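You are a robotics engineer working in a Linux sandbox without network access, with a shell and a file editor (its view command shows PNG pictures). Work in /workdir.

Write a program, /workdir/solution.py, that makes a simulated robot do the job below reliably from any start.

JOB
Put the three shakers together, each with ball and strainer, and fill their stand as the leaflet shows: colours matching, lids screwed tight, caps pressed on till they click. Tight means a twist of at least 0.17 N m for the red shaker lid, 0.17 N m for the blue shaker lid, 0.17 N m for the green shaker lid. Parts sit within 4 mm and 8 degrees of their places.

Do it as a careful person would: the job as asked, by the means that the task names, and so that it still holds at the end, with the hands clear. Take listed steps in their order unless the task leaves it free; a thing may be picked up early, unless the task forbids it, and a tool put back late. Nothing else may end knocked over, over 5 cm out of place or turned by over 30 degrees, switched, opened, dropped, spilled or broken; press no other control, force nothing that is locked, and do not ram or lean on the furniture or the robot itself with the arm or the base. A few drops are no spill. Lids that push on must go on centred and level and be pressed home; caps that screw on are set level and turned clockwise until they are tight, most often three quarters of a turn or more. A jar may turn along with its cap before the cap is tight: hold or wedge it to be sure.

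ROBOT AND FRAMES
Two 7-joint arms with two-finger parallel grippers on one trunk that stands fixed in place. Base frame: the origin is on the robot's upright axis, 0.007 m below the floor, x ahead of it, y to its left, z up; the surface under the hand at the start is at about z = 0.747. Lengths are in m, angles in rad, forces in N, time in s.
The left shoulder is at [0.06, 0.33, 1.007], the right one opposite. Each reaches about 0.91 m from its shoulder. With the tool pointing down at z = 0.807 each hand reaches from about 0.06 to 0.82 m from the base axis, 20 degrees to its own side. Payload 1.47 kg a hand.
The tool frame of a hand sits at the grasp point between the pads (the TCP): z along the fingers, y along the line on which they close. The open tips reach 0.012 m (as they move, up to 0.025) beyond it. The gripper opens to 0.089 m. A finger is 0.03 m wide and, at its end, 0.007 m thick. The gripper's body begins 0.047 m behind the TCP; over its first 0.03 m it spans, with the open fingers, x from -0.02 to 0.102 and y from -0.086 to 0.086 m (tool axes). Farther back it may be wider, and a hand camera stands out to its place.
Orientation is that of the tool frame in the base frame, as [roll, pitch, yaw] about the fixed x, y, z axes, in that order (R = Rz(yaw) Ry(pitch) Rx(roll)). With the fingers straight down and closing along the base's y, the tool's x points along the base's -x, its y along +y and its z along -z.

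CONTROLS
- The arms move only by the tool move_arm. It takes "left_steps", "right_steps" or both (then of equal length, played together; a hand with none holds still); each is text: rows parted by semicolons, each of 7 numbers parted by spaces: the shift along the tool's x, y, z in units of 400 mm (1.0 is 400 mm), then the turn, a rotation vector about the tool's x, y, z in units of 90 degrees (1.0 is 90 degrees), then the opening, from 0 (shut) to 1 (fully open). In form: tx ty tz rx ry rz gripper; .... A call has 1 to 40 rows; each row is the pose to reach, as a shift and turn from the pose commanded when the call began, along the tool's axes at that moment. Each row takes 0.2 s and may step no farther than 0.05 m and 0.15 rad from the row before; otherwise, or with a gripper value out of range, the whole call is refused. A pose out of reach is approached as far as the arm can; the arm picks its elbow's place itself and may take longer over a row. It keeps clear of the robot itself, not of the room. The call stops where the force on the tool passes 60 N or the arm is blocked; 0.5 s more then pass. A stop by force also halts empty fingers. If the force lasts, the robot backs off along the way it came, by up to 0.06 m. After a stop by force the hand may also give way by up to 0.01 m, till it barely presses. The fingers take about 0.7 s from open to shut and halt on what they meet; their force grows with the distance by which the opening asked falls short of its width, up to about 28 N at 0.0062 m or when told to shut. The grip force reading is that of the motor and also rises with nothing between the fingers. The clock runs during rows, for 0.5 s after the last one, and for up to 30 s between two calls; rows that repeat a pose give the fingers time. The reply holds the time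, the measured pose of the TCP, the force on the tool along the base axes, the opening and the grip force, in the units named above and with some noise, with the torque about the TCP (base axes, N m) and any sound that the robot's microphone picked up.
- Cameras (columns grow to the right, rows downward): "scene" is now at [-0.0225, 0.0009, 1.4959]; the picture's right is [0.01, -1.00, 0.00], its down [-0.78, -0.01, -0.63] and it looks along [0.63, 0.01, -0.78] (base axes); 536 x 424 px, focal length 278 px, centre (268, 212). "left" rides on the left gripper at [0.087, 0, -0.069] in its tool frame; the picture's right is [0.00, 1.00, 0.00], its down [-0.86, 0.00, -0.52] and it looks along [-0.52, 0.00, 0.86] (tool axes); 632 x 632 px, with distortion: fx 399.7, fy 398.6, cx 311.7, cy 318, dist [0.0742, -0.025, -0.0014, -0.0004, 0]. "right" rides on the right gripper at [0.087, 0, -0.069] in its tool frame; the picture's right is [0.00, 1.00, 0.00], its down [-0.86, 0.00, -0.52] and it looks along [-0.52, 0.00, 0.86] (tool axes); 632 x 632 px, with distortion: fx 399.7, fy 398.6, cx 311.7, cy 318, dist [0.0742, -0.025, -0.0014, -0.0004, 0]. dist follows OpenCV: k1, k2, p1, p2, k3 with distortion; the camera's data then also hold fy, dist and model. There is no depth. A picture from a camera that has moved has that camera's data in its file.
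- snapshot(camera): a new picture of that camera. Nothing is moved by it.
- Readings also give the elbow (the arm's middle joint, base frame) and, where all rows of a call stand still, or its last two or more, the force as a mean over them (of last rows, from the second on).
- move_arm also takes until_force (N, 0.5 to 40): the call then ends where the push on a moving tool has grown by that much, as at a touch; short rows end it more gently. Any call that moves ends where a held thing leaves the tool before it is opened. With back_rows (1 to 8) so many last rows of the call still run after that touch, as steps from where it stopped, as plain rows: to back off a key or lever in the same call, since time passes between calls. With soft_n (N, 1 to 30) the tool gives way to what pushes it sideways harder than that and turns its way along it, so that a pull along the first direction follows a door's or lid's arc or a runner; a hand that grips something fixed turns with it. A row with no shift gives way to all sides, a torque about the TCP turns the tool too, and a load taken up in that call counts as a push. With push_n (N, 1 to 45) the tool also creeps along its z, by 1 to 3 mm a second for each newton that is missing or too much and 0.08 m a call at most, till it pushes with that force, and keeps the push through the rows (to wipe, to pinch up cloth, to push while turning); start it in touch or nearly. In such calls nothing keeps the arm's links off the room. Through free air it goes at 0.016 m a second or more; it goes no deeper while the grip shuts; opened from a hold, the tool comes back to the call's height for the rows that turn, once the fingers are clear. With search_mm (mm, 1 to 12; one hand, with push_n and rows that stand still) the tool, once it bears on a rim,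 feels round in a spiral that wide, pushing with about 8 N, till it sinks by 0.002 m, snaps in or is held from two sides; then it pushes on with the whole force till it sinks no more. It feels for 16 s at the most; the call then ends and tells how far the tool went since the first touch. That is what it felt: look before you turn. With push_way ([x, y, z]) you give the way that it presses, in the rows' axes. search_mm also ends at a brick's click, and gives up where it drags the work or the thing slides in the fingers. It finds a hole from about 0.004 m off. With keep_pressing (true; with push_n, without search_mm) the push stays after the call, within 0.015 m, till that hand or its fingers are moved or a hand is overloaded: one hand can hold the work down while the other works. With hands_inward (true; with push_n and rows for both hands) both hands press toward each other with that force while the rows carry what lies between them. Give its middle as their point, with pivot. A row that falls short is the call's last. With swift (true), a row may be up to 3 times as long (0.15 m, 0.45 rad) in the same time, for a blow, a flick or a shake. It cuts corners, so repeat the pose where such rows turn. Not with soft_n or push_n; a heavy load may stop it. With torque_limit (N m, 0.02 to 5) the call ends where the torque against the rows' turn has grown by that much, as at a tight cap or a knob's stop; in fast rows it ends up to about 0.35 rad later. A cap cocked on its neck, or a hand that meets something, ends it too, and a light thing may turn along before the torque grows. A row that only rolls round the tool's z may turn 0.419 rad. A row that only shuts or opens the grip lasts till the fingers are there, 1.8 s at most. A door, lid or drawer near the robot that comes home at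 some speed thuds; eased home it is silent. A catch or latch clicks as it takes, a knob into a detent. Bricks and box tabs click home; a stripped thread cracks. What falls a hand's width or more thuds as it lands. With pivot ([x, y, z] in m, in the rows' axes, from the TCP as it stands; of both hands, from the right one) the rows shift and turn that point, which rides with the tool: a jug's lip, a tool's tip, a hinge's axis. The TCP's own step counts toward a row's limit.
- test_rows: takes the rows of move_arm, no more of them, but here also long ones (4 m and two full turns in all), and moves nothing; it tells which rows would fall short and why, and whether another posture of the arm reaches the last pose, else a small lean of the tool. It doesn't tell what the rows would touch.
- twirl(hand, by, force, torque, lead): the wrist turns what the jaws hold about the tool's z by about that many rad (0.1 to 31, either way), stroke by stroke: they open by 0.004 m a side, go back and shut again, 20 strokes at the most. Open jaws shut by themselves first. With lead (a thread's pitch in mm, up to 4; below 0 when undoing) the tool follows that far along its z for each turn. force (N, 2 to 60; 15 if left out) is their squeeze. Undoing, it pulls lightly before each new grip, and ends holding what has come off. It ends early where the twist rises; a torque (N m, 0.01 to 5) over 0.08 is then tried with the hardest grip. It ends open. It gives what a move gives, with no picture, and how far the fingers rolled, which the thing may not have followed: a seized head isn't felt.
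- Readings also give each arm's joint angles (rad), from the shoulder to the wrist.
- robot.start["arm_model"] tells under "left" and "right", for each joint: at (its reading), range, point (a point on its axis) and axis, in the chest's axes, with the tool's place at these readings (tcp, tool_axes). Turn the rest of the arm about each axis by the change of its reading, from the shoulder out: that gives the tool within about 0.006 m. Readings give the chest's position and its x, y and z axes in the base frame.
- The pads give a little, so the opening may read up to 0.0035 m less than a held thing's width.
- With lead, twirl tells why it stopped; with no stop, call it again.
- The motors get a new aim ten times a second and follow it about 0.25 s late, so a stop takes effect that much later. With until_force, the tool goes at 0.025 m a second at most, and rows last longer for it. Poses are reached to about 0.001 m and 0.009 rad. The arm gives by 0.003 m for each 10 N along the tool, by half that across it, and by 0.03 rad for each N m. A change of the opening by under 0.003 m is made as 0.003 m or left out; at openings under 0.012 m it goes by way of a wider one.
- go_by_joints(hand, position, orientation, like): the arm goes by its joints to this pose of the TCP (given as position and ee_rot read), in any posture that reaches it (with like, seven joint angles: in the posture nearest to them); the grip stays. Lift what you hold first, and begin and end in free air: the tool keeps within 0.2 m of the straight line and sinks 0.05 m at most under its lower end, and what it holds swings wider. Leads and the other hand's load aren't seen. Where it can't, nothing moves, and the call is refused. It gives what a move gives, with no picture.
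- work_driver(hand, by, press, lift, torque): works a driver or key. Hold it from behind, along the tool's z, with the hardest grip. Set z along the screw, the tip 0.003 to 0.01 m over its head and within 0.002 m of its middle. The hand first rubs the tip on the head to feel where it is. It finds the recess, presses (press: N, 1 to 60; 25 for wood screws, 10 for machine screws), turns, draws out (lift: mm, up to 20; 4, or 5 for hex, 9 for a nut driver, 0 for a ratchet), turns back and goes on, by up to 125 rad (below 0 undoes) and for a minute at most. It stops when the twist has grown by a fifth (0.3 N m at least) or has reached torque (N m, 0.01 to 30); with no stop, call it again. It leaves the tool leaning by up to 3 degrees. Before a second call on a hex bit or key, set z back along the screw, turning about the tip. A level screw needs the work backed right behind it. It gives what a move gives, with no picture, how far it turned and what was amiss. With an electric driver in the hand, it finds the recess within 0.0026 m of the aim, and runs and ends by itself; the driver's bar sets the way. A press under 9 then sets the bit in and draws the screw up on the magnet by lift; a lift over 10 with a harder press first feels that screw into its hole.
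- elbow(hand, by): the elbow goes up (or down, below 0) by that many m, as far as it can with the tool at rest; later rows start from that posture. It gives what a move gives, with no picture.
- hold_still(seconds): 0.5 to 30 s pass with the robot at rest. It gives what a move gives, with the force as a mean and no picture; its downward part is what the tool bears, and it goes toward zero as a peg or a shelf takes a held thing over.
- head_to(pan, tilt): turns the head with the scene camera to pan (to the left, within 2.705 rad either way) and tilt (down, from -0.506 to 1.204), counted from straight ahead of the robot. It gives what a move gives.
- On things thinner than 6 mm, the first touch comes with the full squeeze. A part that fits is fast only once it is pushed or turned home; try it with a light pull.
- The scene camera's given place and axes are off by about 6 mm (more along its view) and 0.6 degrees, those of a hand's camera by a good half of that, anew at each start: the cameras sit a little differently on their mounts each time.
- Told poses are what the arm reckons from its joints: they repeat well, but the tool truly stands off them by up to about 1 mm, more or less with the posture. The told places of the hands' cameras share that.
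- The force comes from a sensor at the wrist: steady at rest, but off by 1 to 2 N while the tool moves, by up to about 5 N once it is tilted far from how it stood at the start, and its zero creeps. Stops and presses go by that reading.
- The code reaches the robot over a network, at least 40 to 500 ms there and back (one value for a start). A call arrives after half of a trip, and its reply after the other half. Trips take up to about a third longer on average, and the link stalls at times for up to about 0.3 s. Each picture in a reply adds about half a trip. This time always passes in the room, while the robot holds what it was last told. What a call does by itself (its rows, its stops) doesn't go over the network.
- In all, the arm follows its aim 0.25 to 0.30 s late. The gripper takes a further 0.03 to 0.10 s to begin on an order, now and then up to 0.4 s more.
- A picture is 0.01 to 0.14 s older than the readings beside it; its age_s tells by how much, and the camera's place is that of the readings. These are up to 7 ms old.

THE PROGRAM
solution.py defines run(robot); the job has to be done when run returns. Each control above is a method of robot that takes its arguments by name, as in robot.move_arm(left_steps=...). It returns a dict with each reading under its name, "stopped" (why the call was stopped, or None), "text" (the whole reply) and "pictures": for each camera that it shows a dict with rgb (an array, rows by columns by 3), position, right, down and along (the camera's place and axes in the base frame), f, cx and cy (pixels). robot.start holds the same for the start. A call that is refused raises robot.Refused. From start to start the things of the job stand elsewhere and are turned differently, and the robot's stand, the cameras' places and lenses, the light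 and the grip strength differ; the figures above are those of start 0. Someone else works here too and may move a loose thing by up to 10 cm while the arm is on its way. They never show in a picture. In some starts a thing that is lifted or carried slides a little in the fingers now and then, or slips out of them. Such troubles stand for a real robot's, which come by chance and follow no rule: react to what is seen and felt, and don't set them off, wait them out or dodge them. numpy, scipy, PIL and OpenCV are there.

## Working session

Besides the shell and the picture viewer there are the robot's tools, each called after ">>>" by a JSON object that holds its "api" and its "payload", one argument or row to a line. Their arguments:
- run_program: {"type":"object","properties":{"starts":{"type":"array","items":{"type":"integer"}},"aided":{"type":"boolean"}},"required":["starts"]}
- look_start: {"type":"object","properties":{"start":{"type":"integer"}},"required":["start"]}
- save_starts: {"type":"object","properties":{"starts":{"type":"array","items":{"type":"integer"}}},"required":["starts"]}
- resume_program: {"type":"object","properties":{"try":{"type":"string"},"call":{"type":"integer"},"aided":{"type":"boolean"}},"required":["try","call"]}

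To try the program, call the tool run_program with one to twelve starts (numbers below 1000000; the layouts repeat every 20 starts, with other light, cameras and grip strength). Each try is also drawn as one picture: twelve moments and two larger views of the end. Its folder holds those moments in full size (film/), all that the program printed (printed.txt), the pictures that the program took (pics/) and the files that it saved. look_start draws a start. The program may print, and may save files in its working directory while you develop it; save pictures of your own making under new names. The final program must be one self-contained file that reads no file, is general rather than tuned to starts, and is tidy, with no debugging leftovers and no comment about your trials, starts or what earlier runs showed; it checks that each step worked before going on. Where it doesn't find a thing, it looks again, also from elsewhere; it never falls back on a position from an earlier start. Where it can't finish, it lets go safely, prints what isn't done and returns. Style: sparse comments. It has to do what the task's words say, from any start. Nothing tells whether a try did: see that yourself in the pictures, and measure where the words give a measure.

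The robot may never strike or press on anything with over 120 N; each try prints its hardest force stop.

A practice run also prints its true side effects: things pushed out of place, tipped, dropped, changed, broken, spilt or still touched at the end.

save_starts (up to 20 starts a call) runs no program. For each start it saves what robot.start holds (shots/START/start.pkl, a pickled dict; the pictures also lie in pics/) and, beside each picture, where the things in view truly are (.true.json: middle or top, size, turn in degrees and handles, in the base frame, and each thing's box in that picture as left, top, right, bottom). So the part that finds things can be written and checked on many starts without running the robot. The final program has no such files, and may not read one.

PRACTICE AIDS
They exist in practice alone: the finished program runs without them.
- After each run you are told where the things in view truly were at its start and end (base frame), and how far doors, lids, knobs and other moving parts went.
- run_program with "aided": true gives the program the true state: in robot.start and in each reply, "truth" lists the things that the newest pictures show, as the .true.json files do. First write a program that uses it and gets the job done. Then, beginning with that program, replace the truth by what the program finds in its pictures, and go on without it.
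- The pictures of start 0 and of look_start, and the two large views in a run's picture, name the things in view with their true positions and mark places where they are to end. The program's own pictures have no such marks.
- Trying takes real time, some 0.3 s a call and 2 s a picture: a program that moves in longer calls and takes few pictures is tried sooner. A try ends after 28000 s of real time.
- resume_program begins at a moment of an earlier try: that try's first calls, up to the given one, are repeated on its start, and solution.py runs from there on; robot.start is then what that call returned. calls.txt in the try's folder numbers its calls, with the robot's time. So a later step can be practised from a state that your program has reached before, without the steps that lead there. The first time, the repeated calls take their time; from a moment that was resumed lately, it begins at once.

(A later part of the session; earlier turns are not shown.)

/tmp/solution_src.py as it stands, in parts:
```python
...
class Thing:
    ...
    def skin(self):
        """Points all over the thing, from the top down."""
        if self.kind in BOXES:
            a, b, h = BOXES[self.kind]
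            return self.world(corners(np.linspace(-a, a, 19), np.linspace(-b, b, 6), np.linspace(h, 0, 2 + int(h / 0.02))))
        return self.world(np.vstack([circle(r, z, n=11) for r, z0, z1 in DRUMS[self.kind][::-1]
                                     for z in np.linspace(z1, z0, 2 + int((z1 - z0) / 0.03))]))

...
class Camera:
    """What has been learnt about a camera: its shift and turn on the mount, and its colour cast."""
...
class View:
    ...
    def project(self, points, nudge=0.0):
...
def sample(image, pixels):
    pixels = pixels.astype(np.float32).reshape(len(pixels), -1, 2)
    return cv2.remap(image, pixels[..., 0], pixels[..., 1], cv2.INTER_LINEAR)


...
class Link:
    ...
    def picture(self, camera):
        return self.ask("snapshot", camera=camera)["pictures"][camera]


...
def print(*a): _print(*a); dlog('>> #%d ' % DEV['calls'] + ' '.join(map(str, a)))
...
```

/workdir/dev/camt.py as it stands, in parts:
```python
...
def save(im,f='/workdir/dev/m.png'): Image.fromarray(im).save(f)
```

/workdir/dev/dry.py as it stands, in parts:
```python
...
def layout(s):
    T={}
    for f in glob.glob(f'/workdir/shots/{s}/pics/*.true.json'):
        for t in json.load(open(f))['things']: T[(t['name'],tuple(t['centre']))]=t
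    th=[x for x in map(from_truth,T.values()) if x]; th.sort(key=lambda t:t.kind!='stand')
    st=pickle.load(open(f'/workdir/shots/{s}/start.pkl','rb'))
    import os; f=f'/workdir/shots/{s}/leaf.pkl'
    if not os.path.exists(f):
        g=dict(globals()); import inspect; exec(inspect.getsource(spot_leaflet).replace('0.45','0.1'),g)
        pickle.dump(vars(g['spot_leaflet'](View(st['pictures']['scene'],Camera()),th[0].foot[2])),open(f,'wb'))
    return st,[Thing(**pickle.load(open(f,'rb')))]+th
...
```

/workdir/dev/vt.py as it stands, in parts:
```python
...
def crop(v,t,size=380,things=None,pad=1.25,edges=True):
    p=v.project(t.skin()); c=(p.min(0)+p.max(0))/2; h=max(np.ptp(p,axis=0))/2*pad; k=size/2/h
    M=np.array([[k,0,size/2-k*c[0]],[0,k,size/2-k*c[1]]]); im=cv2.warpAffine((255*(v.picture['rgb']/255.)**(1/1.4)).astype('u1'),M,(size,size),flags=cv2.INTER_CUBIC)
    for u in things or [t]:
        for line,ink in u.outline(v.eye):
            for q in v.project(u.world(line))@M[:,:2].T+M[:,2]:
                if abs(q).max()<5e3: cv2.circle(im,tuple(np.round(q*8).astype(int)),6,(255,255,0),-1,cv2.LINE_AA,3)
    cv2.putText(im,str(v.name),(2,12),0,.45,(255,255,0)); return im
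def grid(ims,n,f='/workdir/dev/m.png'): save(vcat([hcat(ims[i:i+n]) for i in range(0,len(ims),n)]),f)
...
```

View /workdir/dev/m.png

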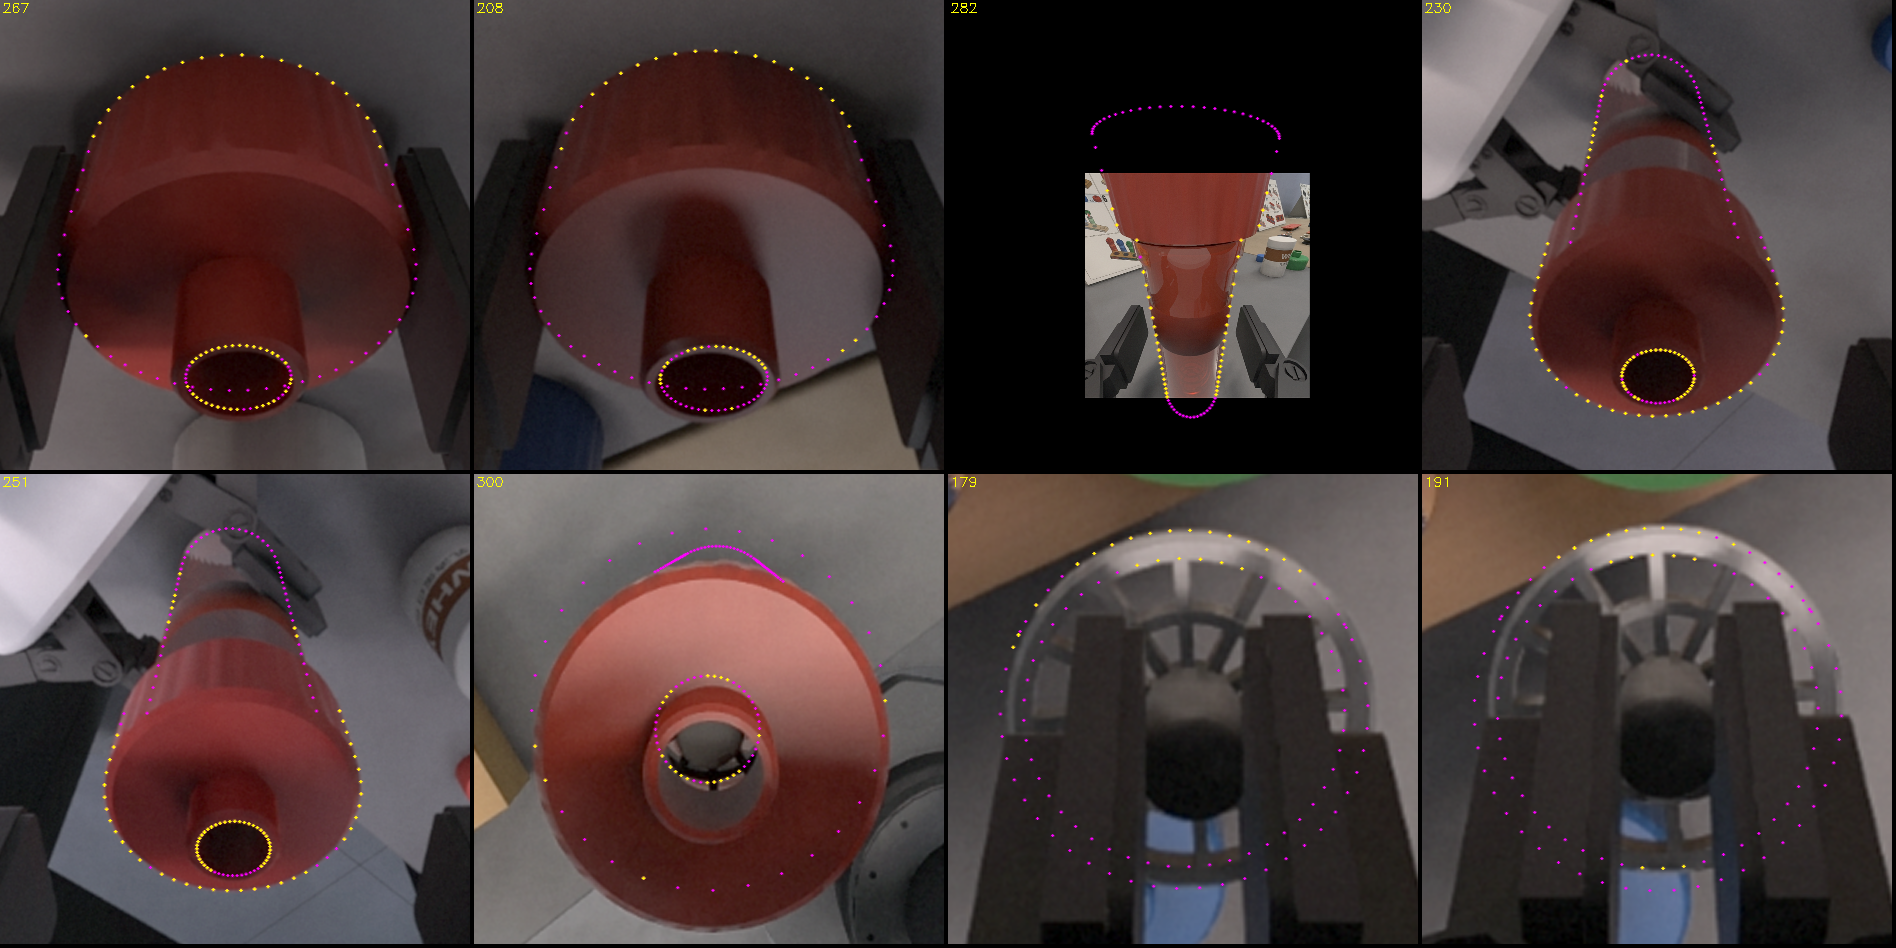

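```bash
cd /workdir/dev && grep -hE "home|holding" ../runs/018_start58/log.txt | cut -c1-120; grep -E "^   ! #424" -A14 ../runs/018_start58/log.txt | cut -c1-260 | grep -v '\^\^'; grep -hE "^home|holding" ../runs/018_start{0,4?}/log.txt | cut -c1-100
```

```text
home [-0.302 -0.632 -0.209  2.204 -0.124  1.56  -0.471] |#2 7s
home [-0.042 -0.681 -0.375  2.199 -0.232  1.588 -0.34 ] |#4 14s
   home left [ 0.759 -1.052 -0.7    2.145 -0.623  1.866  0.164] |#25 59s
   home right [ 0.902 -1.164 -0.702  2.131 -0.696  1.962  0.267] |#46 103s
   home left [ 0.796 -1.089 -0.702  2.143 -0.646  1.888  0.182] |#65 154s
   home right [ 0.878 -1.141 -0.705  2.133 -0.684  1.946  0.25 ] |#84 188s
   home left [-0.033 -0.682 -0.38   2.199 -0.236  1.588 -0.34 ] |#209 398s
   home right [ 0.97  -1.213 -0.702  2.121 -0.73   2.011  0.314] |#227 432s
   home left [-0.119 -0.665 -0.328  2.203 -0.201  1.576 -0.382] |#260 489s
   home right [ 1.171 -1.356 -0.658  2.091 -0.815  2.171  0.466] |#277 521s
holding yaw -0.85 q [ 0.361  1.124  0.265  2.213 -0.363 -1.651 -0.286] elbow [0.323  0.2158 1.0882] |#284 536s
   home right [ 1.141 -1.333 -0.67   2.094 -0.805  2.147  0.442] |#296 600s
   home left [-0.314 -0.634 -0.202  2.208 -0.119  1.559 -0.476] |#334 661s
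   home right [ 1.232 -1.393 -0.644  2.079 -0.833  2.222  0.511] |#351 693s
holding yaw -0.85 q [ 2.738 -1.646 -2.21   2.335 -0.668 -1.241 -1.157] elbow [0.343  0.4051 0.954 ] |#358 707s
   home right [ 1.157 -1.337 -0.668  2.086 -0.806  2.157  0.454] |#370 772s
   home left [ 0.995 -1.23  -0.696  2.115 -0.738  2.032  0.339] |#404 828s
   home right [ 1.168 -1.356 -0.663  2.091 -0.812  2.169  0.471] |#422 864s
   ! #424 ['left hand out of reach, approached as far as the arm can: row 3 (row 3: joint 2, 5 at its end (1 is at the shoulder); short by 0.019 m and 0.0 rad)']
Traceback (most recent call last):
  File "solution.py", line 1326, in run
    try: _run(Spy(robot))
  File "solution.py", line 1273, in run
    job.attempt(*step)
  File "solution.py", line 1259, in attempt
    return step(*details)
  File "solution.py", line 1232, in lid_on
    self.tighten(self.table.get("shaker", colour)[0])
  File "solution.py", line 1104, in tighten
    self.grasp(holder, shaker, yaw, np.pi / 2, (SIDE_GRIP[0], SIDE_GRIP[1] + self.table.floor - shaker.foot[2], SIDE_GRIP[2]), 0.12)
home [-0.257 -0.637 -0.239  2.203 -0.145  1.562 -0.447] |#2 8s
home [-0.094 -0.667 -0.342  2.201 -0.211  1.58  -0.367] |#4 15s
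holding yaw -1.57 q [ 2.086 -1.852 -1.901  2.197 -0.199  0.37  -1.808] elbow [0.239  0.5471 0.9089] 
home [-0.122 -0.663 -0.325  2.203 -0.201  1.576 -0.375] |#2 7s
home [-0.508 -0.618 -0.075  2.206 -0.042  1.552 -0.567] |#4 15s
home [ 0.028 -0.693 -0.417  2.192 -0.262  1.6   -0.305] |#2 7s
home [-0.126 -0.658 -0.323  2.199 -0.195  1.578 -0.387] |#4 14s
home [ 0.145 -0.731 -0.483  2.19  -0.312  1.623 -0.246] |#2 7s
home [-0.042 -0.681 -0.375  2.197 -0.234  1.59  -0.34 ] |#4 14s
home [-0.44  -0.618 -0.117  2.203 -0.07   1.555 -0.531] |#2 7s
home [-0.471 -0.62  -0.098  2.208 -0.054  1.55  -0.553] |#4 15s
home [-0.25  -0.642 -0.244  2.204 -0.145  1.564 -0.449] |#2 7s
home [-0.045 -0.679 -0.372  2.199 -0.23   1.587 -0.347] |#4 15s
holding yaw -1.57 q [ 1.881 -1.847 -1.993  2.358 -0.283  0.4   -1.798] elbow [0.19  0.578 0.906] |#2
```

```bash
cd /workdir/dev && cat > t8.py <<'E'
from dry import *
ims=[]
for s in range(20):
    st,th=layout(s); v=View(st['pictures']['scene'],Camera()); z=th[1].foot[2]; k=230
    g=np.mgrid[:380,:250].T; P=np.dstack([1.2-g[...,1]/k,(190-g[...,0])/k,np.full((250,380),z)])
    im=sample((255*(v.picture['rgb']/255.)**(1/1.3)).astype('u1'),v.project(P)); T=lambda p:np.round(np.stack([190-p[...,1]*k,(1.2-p[...,0])*k],-1)).astype('i4')
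    hull=cv2.convexHull(np.vstack([t.foot for t in th[1:]]+[th[1].skin()])[:,:2].astype('f4'))[:,0]
    cv2.polylines(im,[T(hull)],True,(255,255,0),1); cv2.polylines(im,[T(np.array([(.34,-.4),(.34,.4),(.8,.4),(.8,-.4)]))],True,(255,0,255),1)
    cv2.putText(im,str(s),(2,14),0,.5,(255,255,0)); ims.append(im)
grid(ims,5)
E
python3 t8.py
```

```text
(no output)
```

View /workdir/dev/m.png

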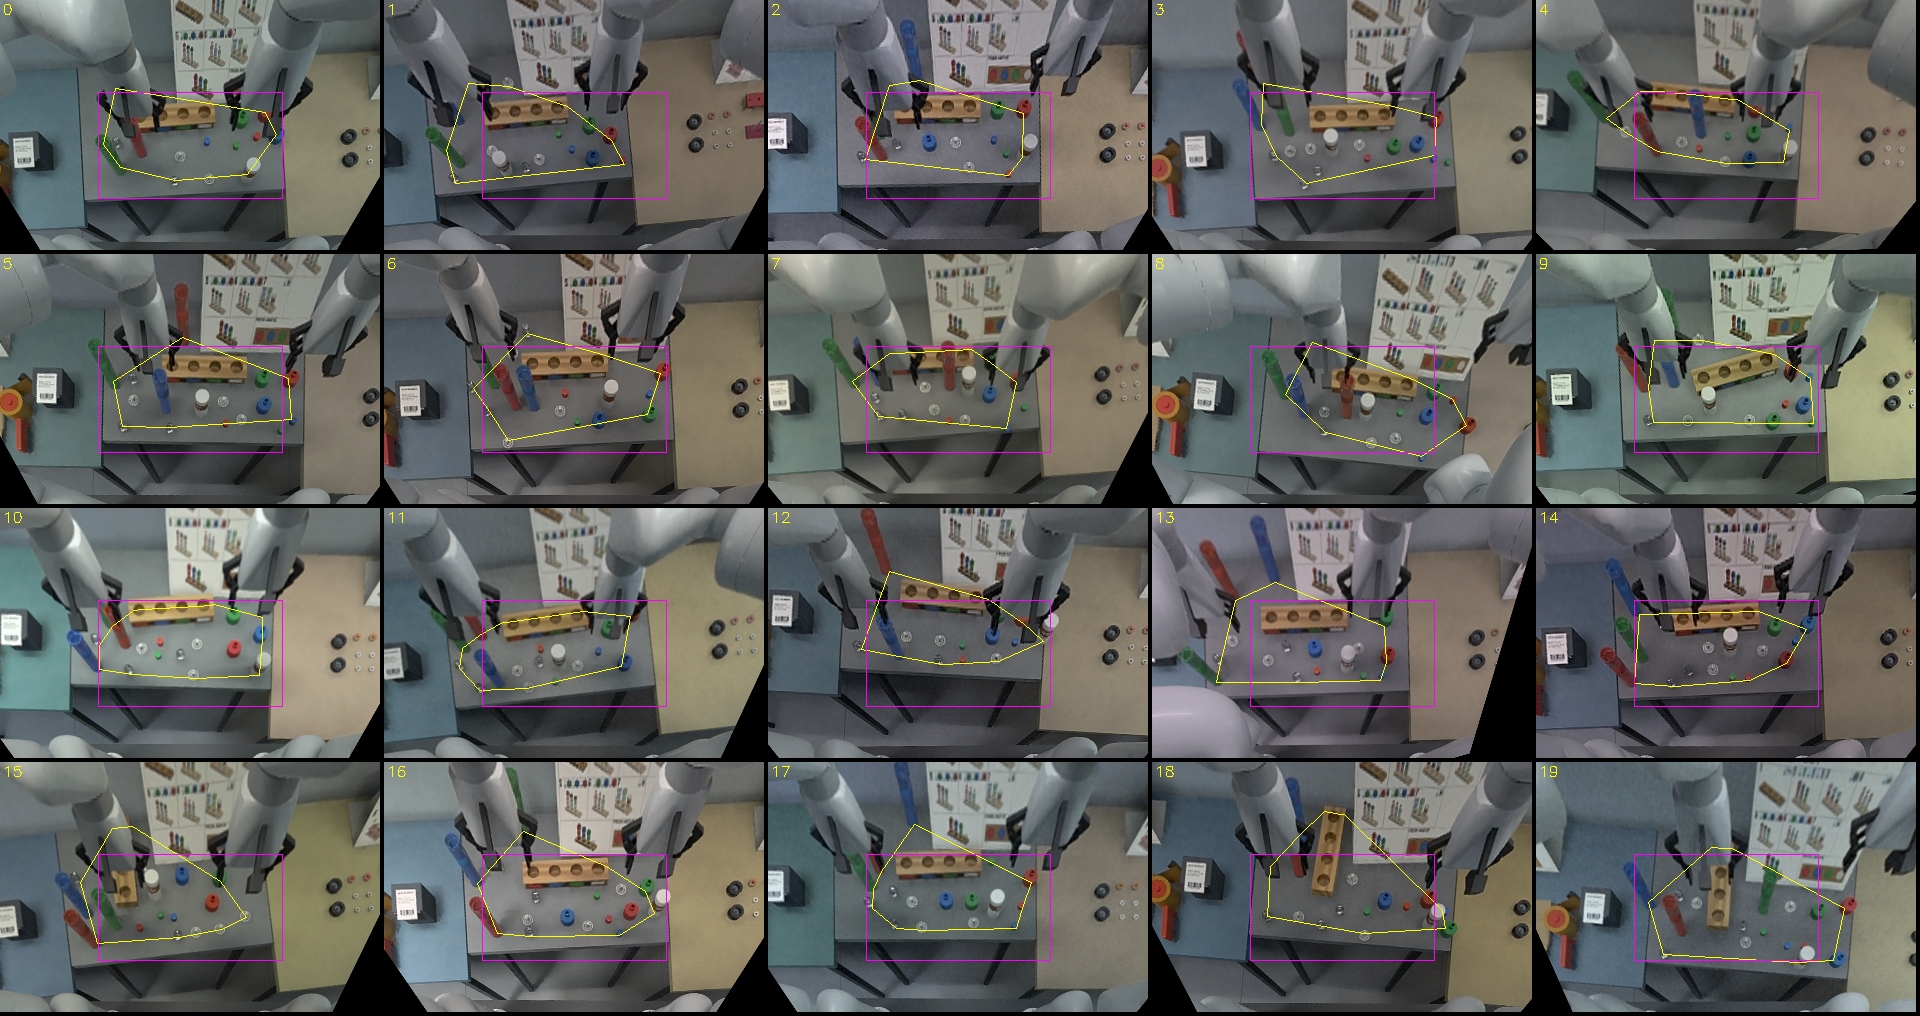

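```bash
cd /workdir && ls runs/018_start58/film; python3 -c "
from PIL import Image
im=Image.open('runs/018_start58/film.png'); print(im.size); w,h=im.size; im.crop((0,int(h*.55),w,h)).save('dev/m.png')"
```

```text
00_0s.png
01_28s.png
02_69s.png
03_98s.png
04_142s.png
05_200s.png
06_250s.png
07_356s.png
08_440s.png
09_549s.png
10_800s.png
11_870s.png
(1280, 1000)
```

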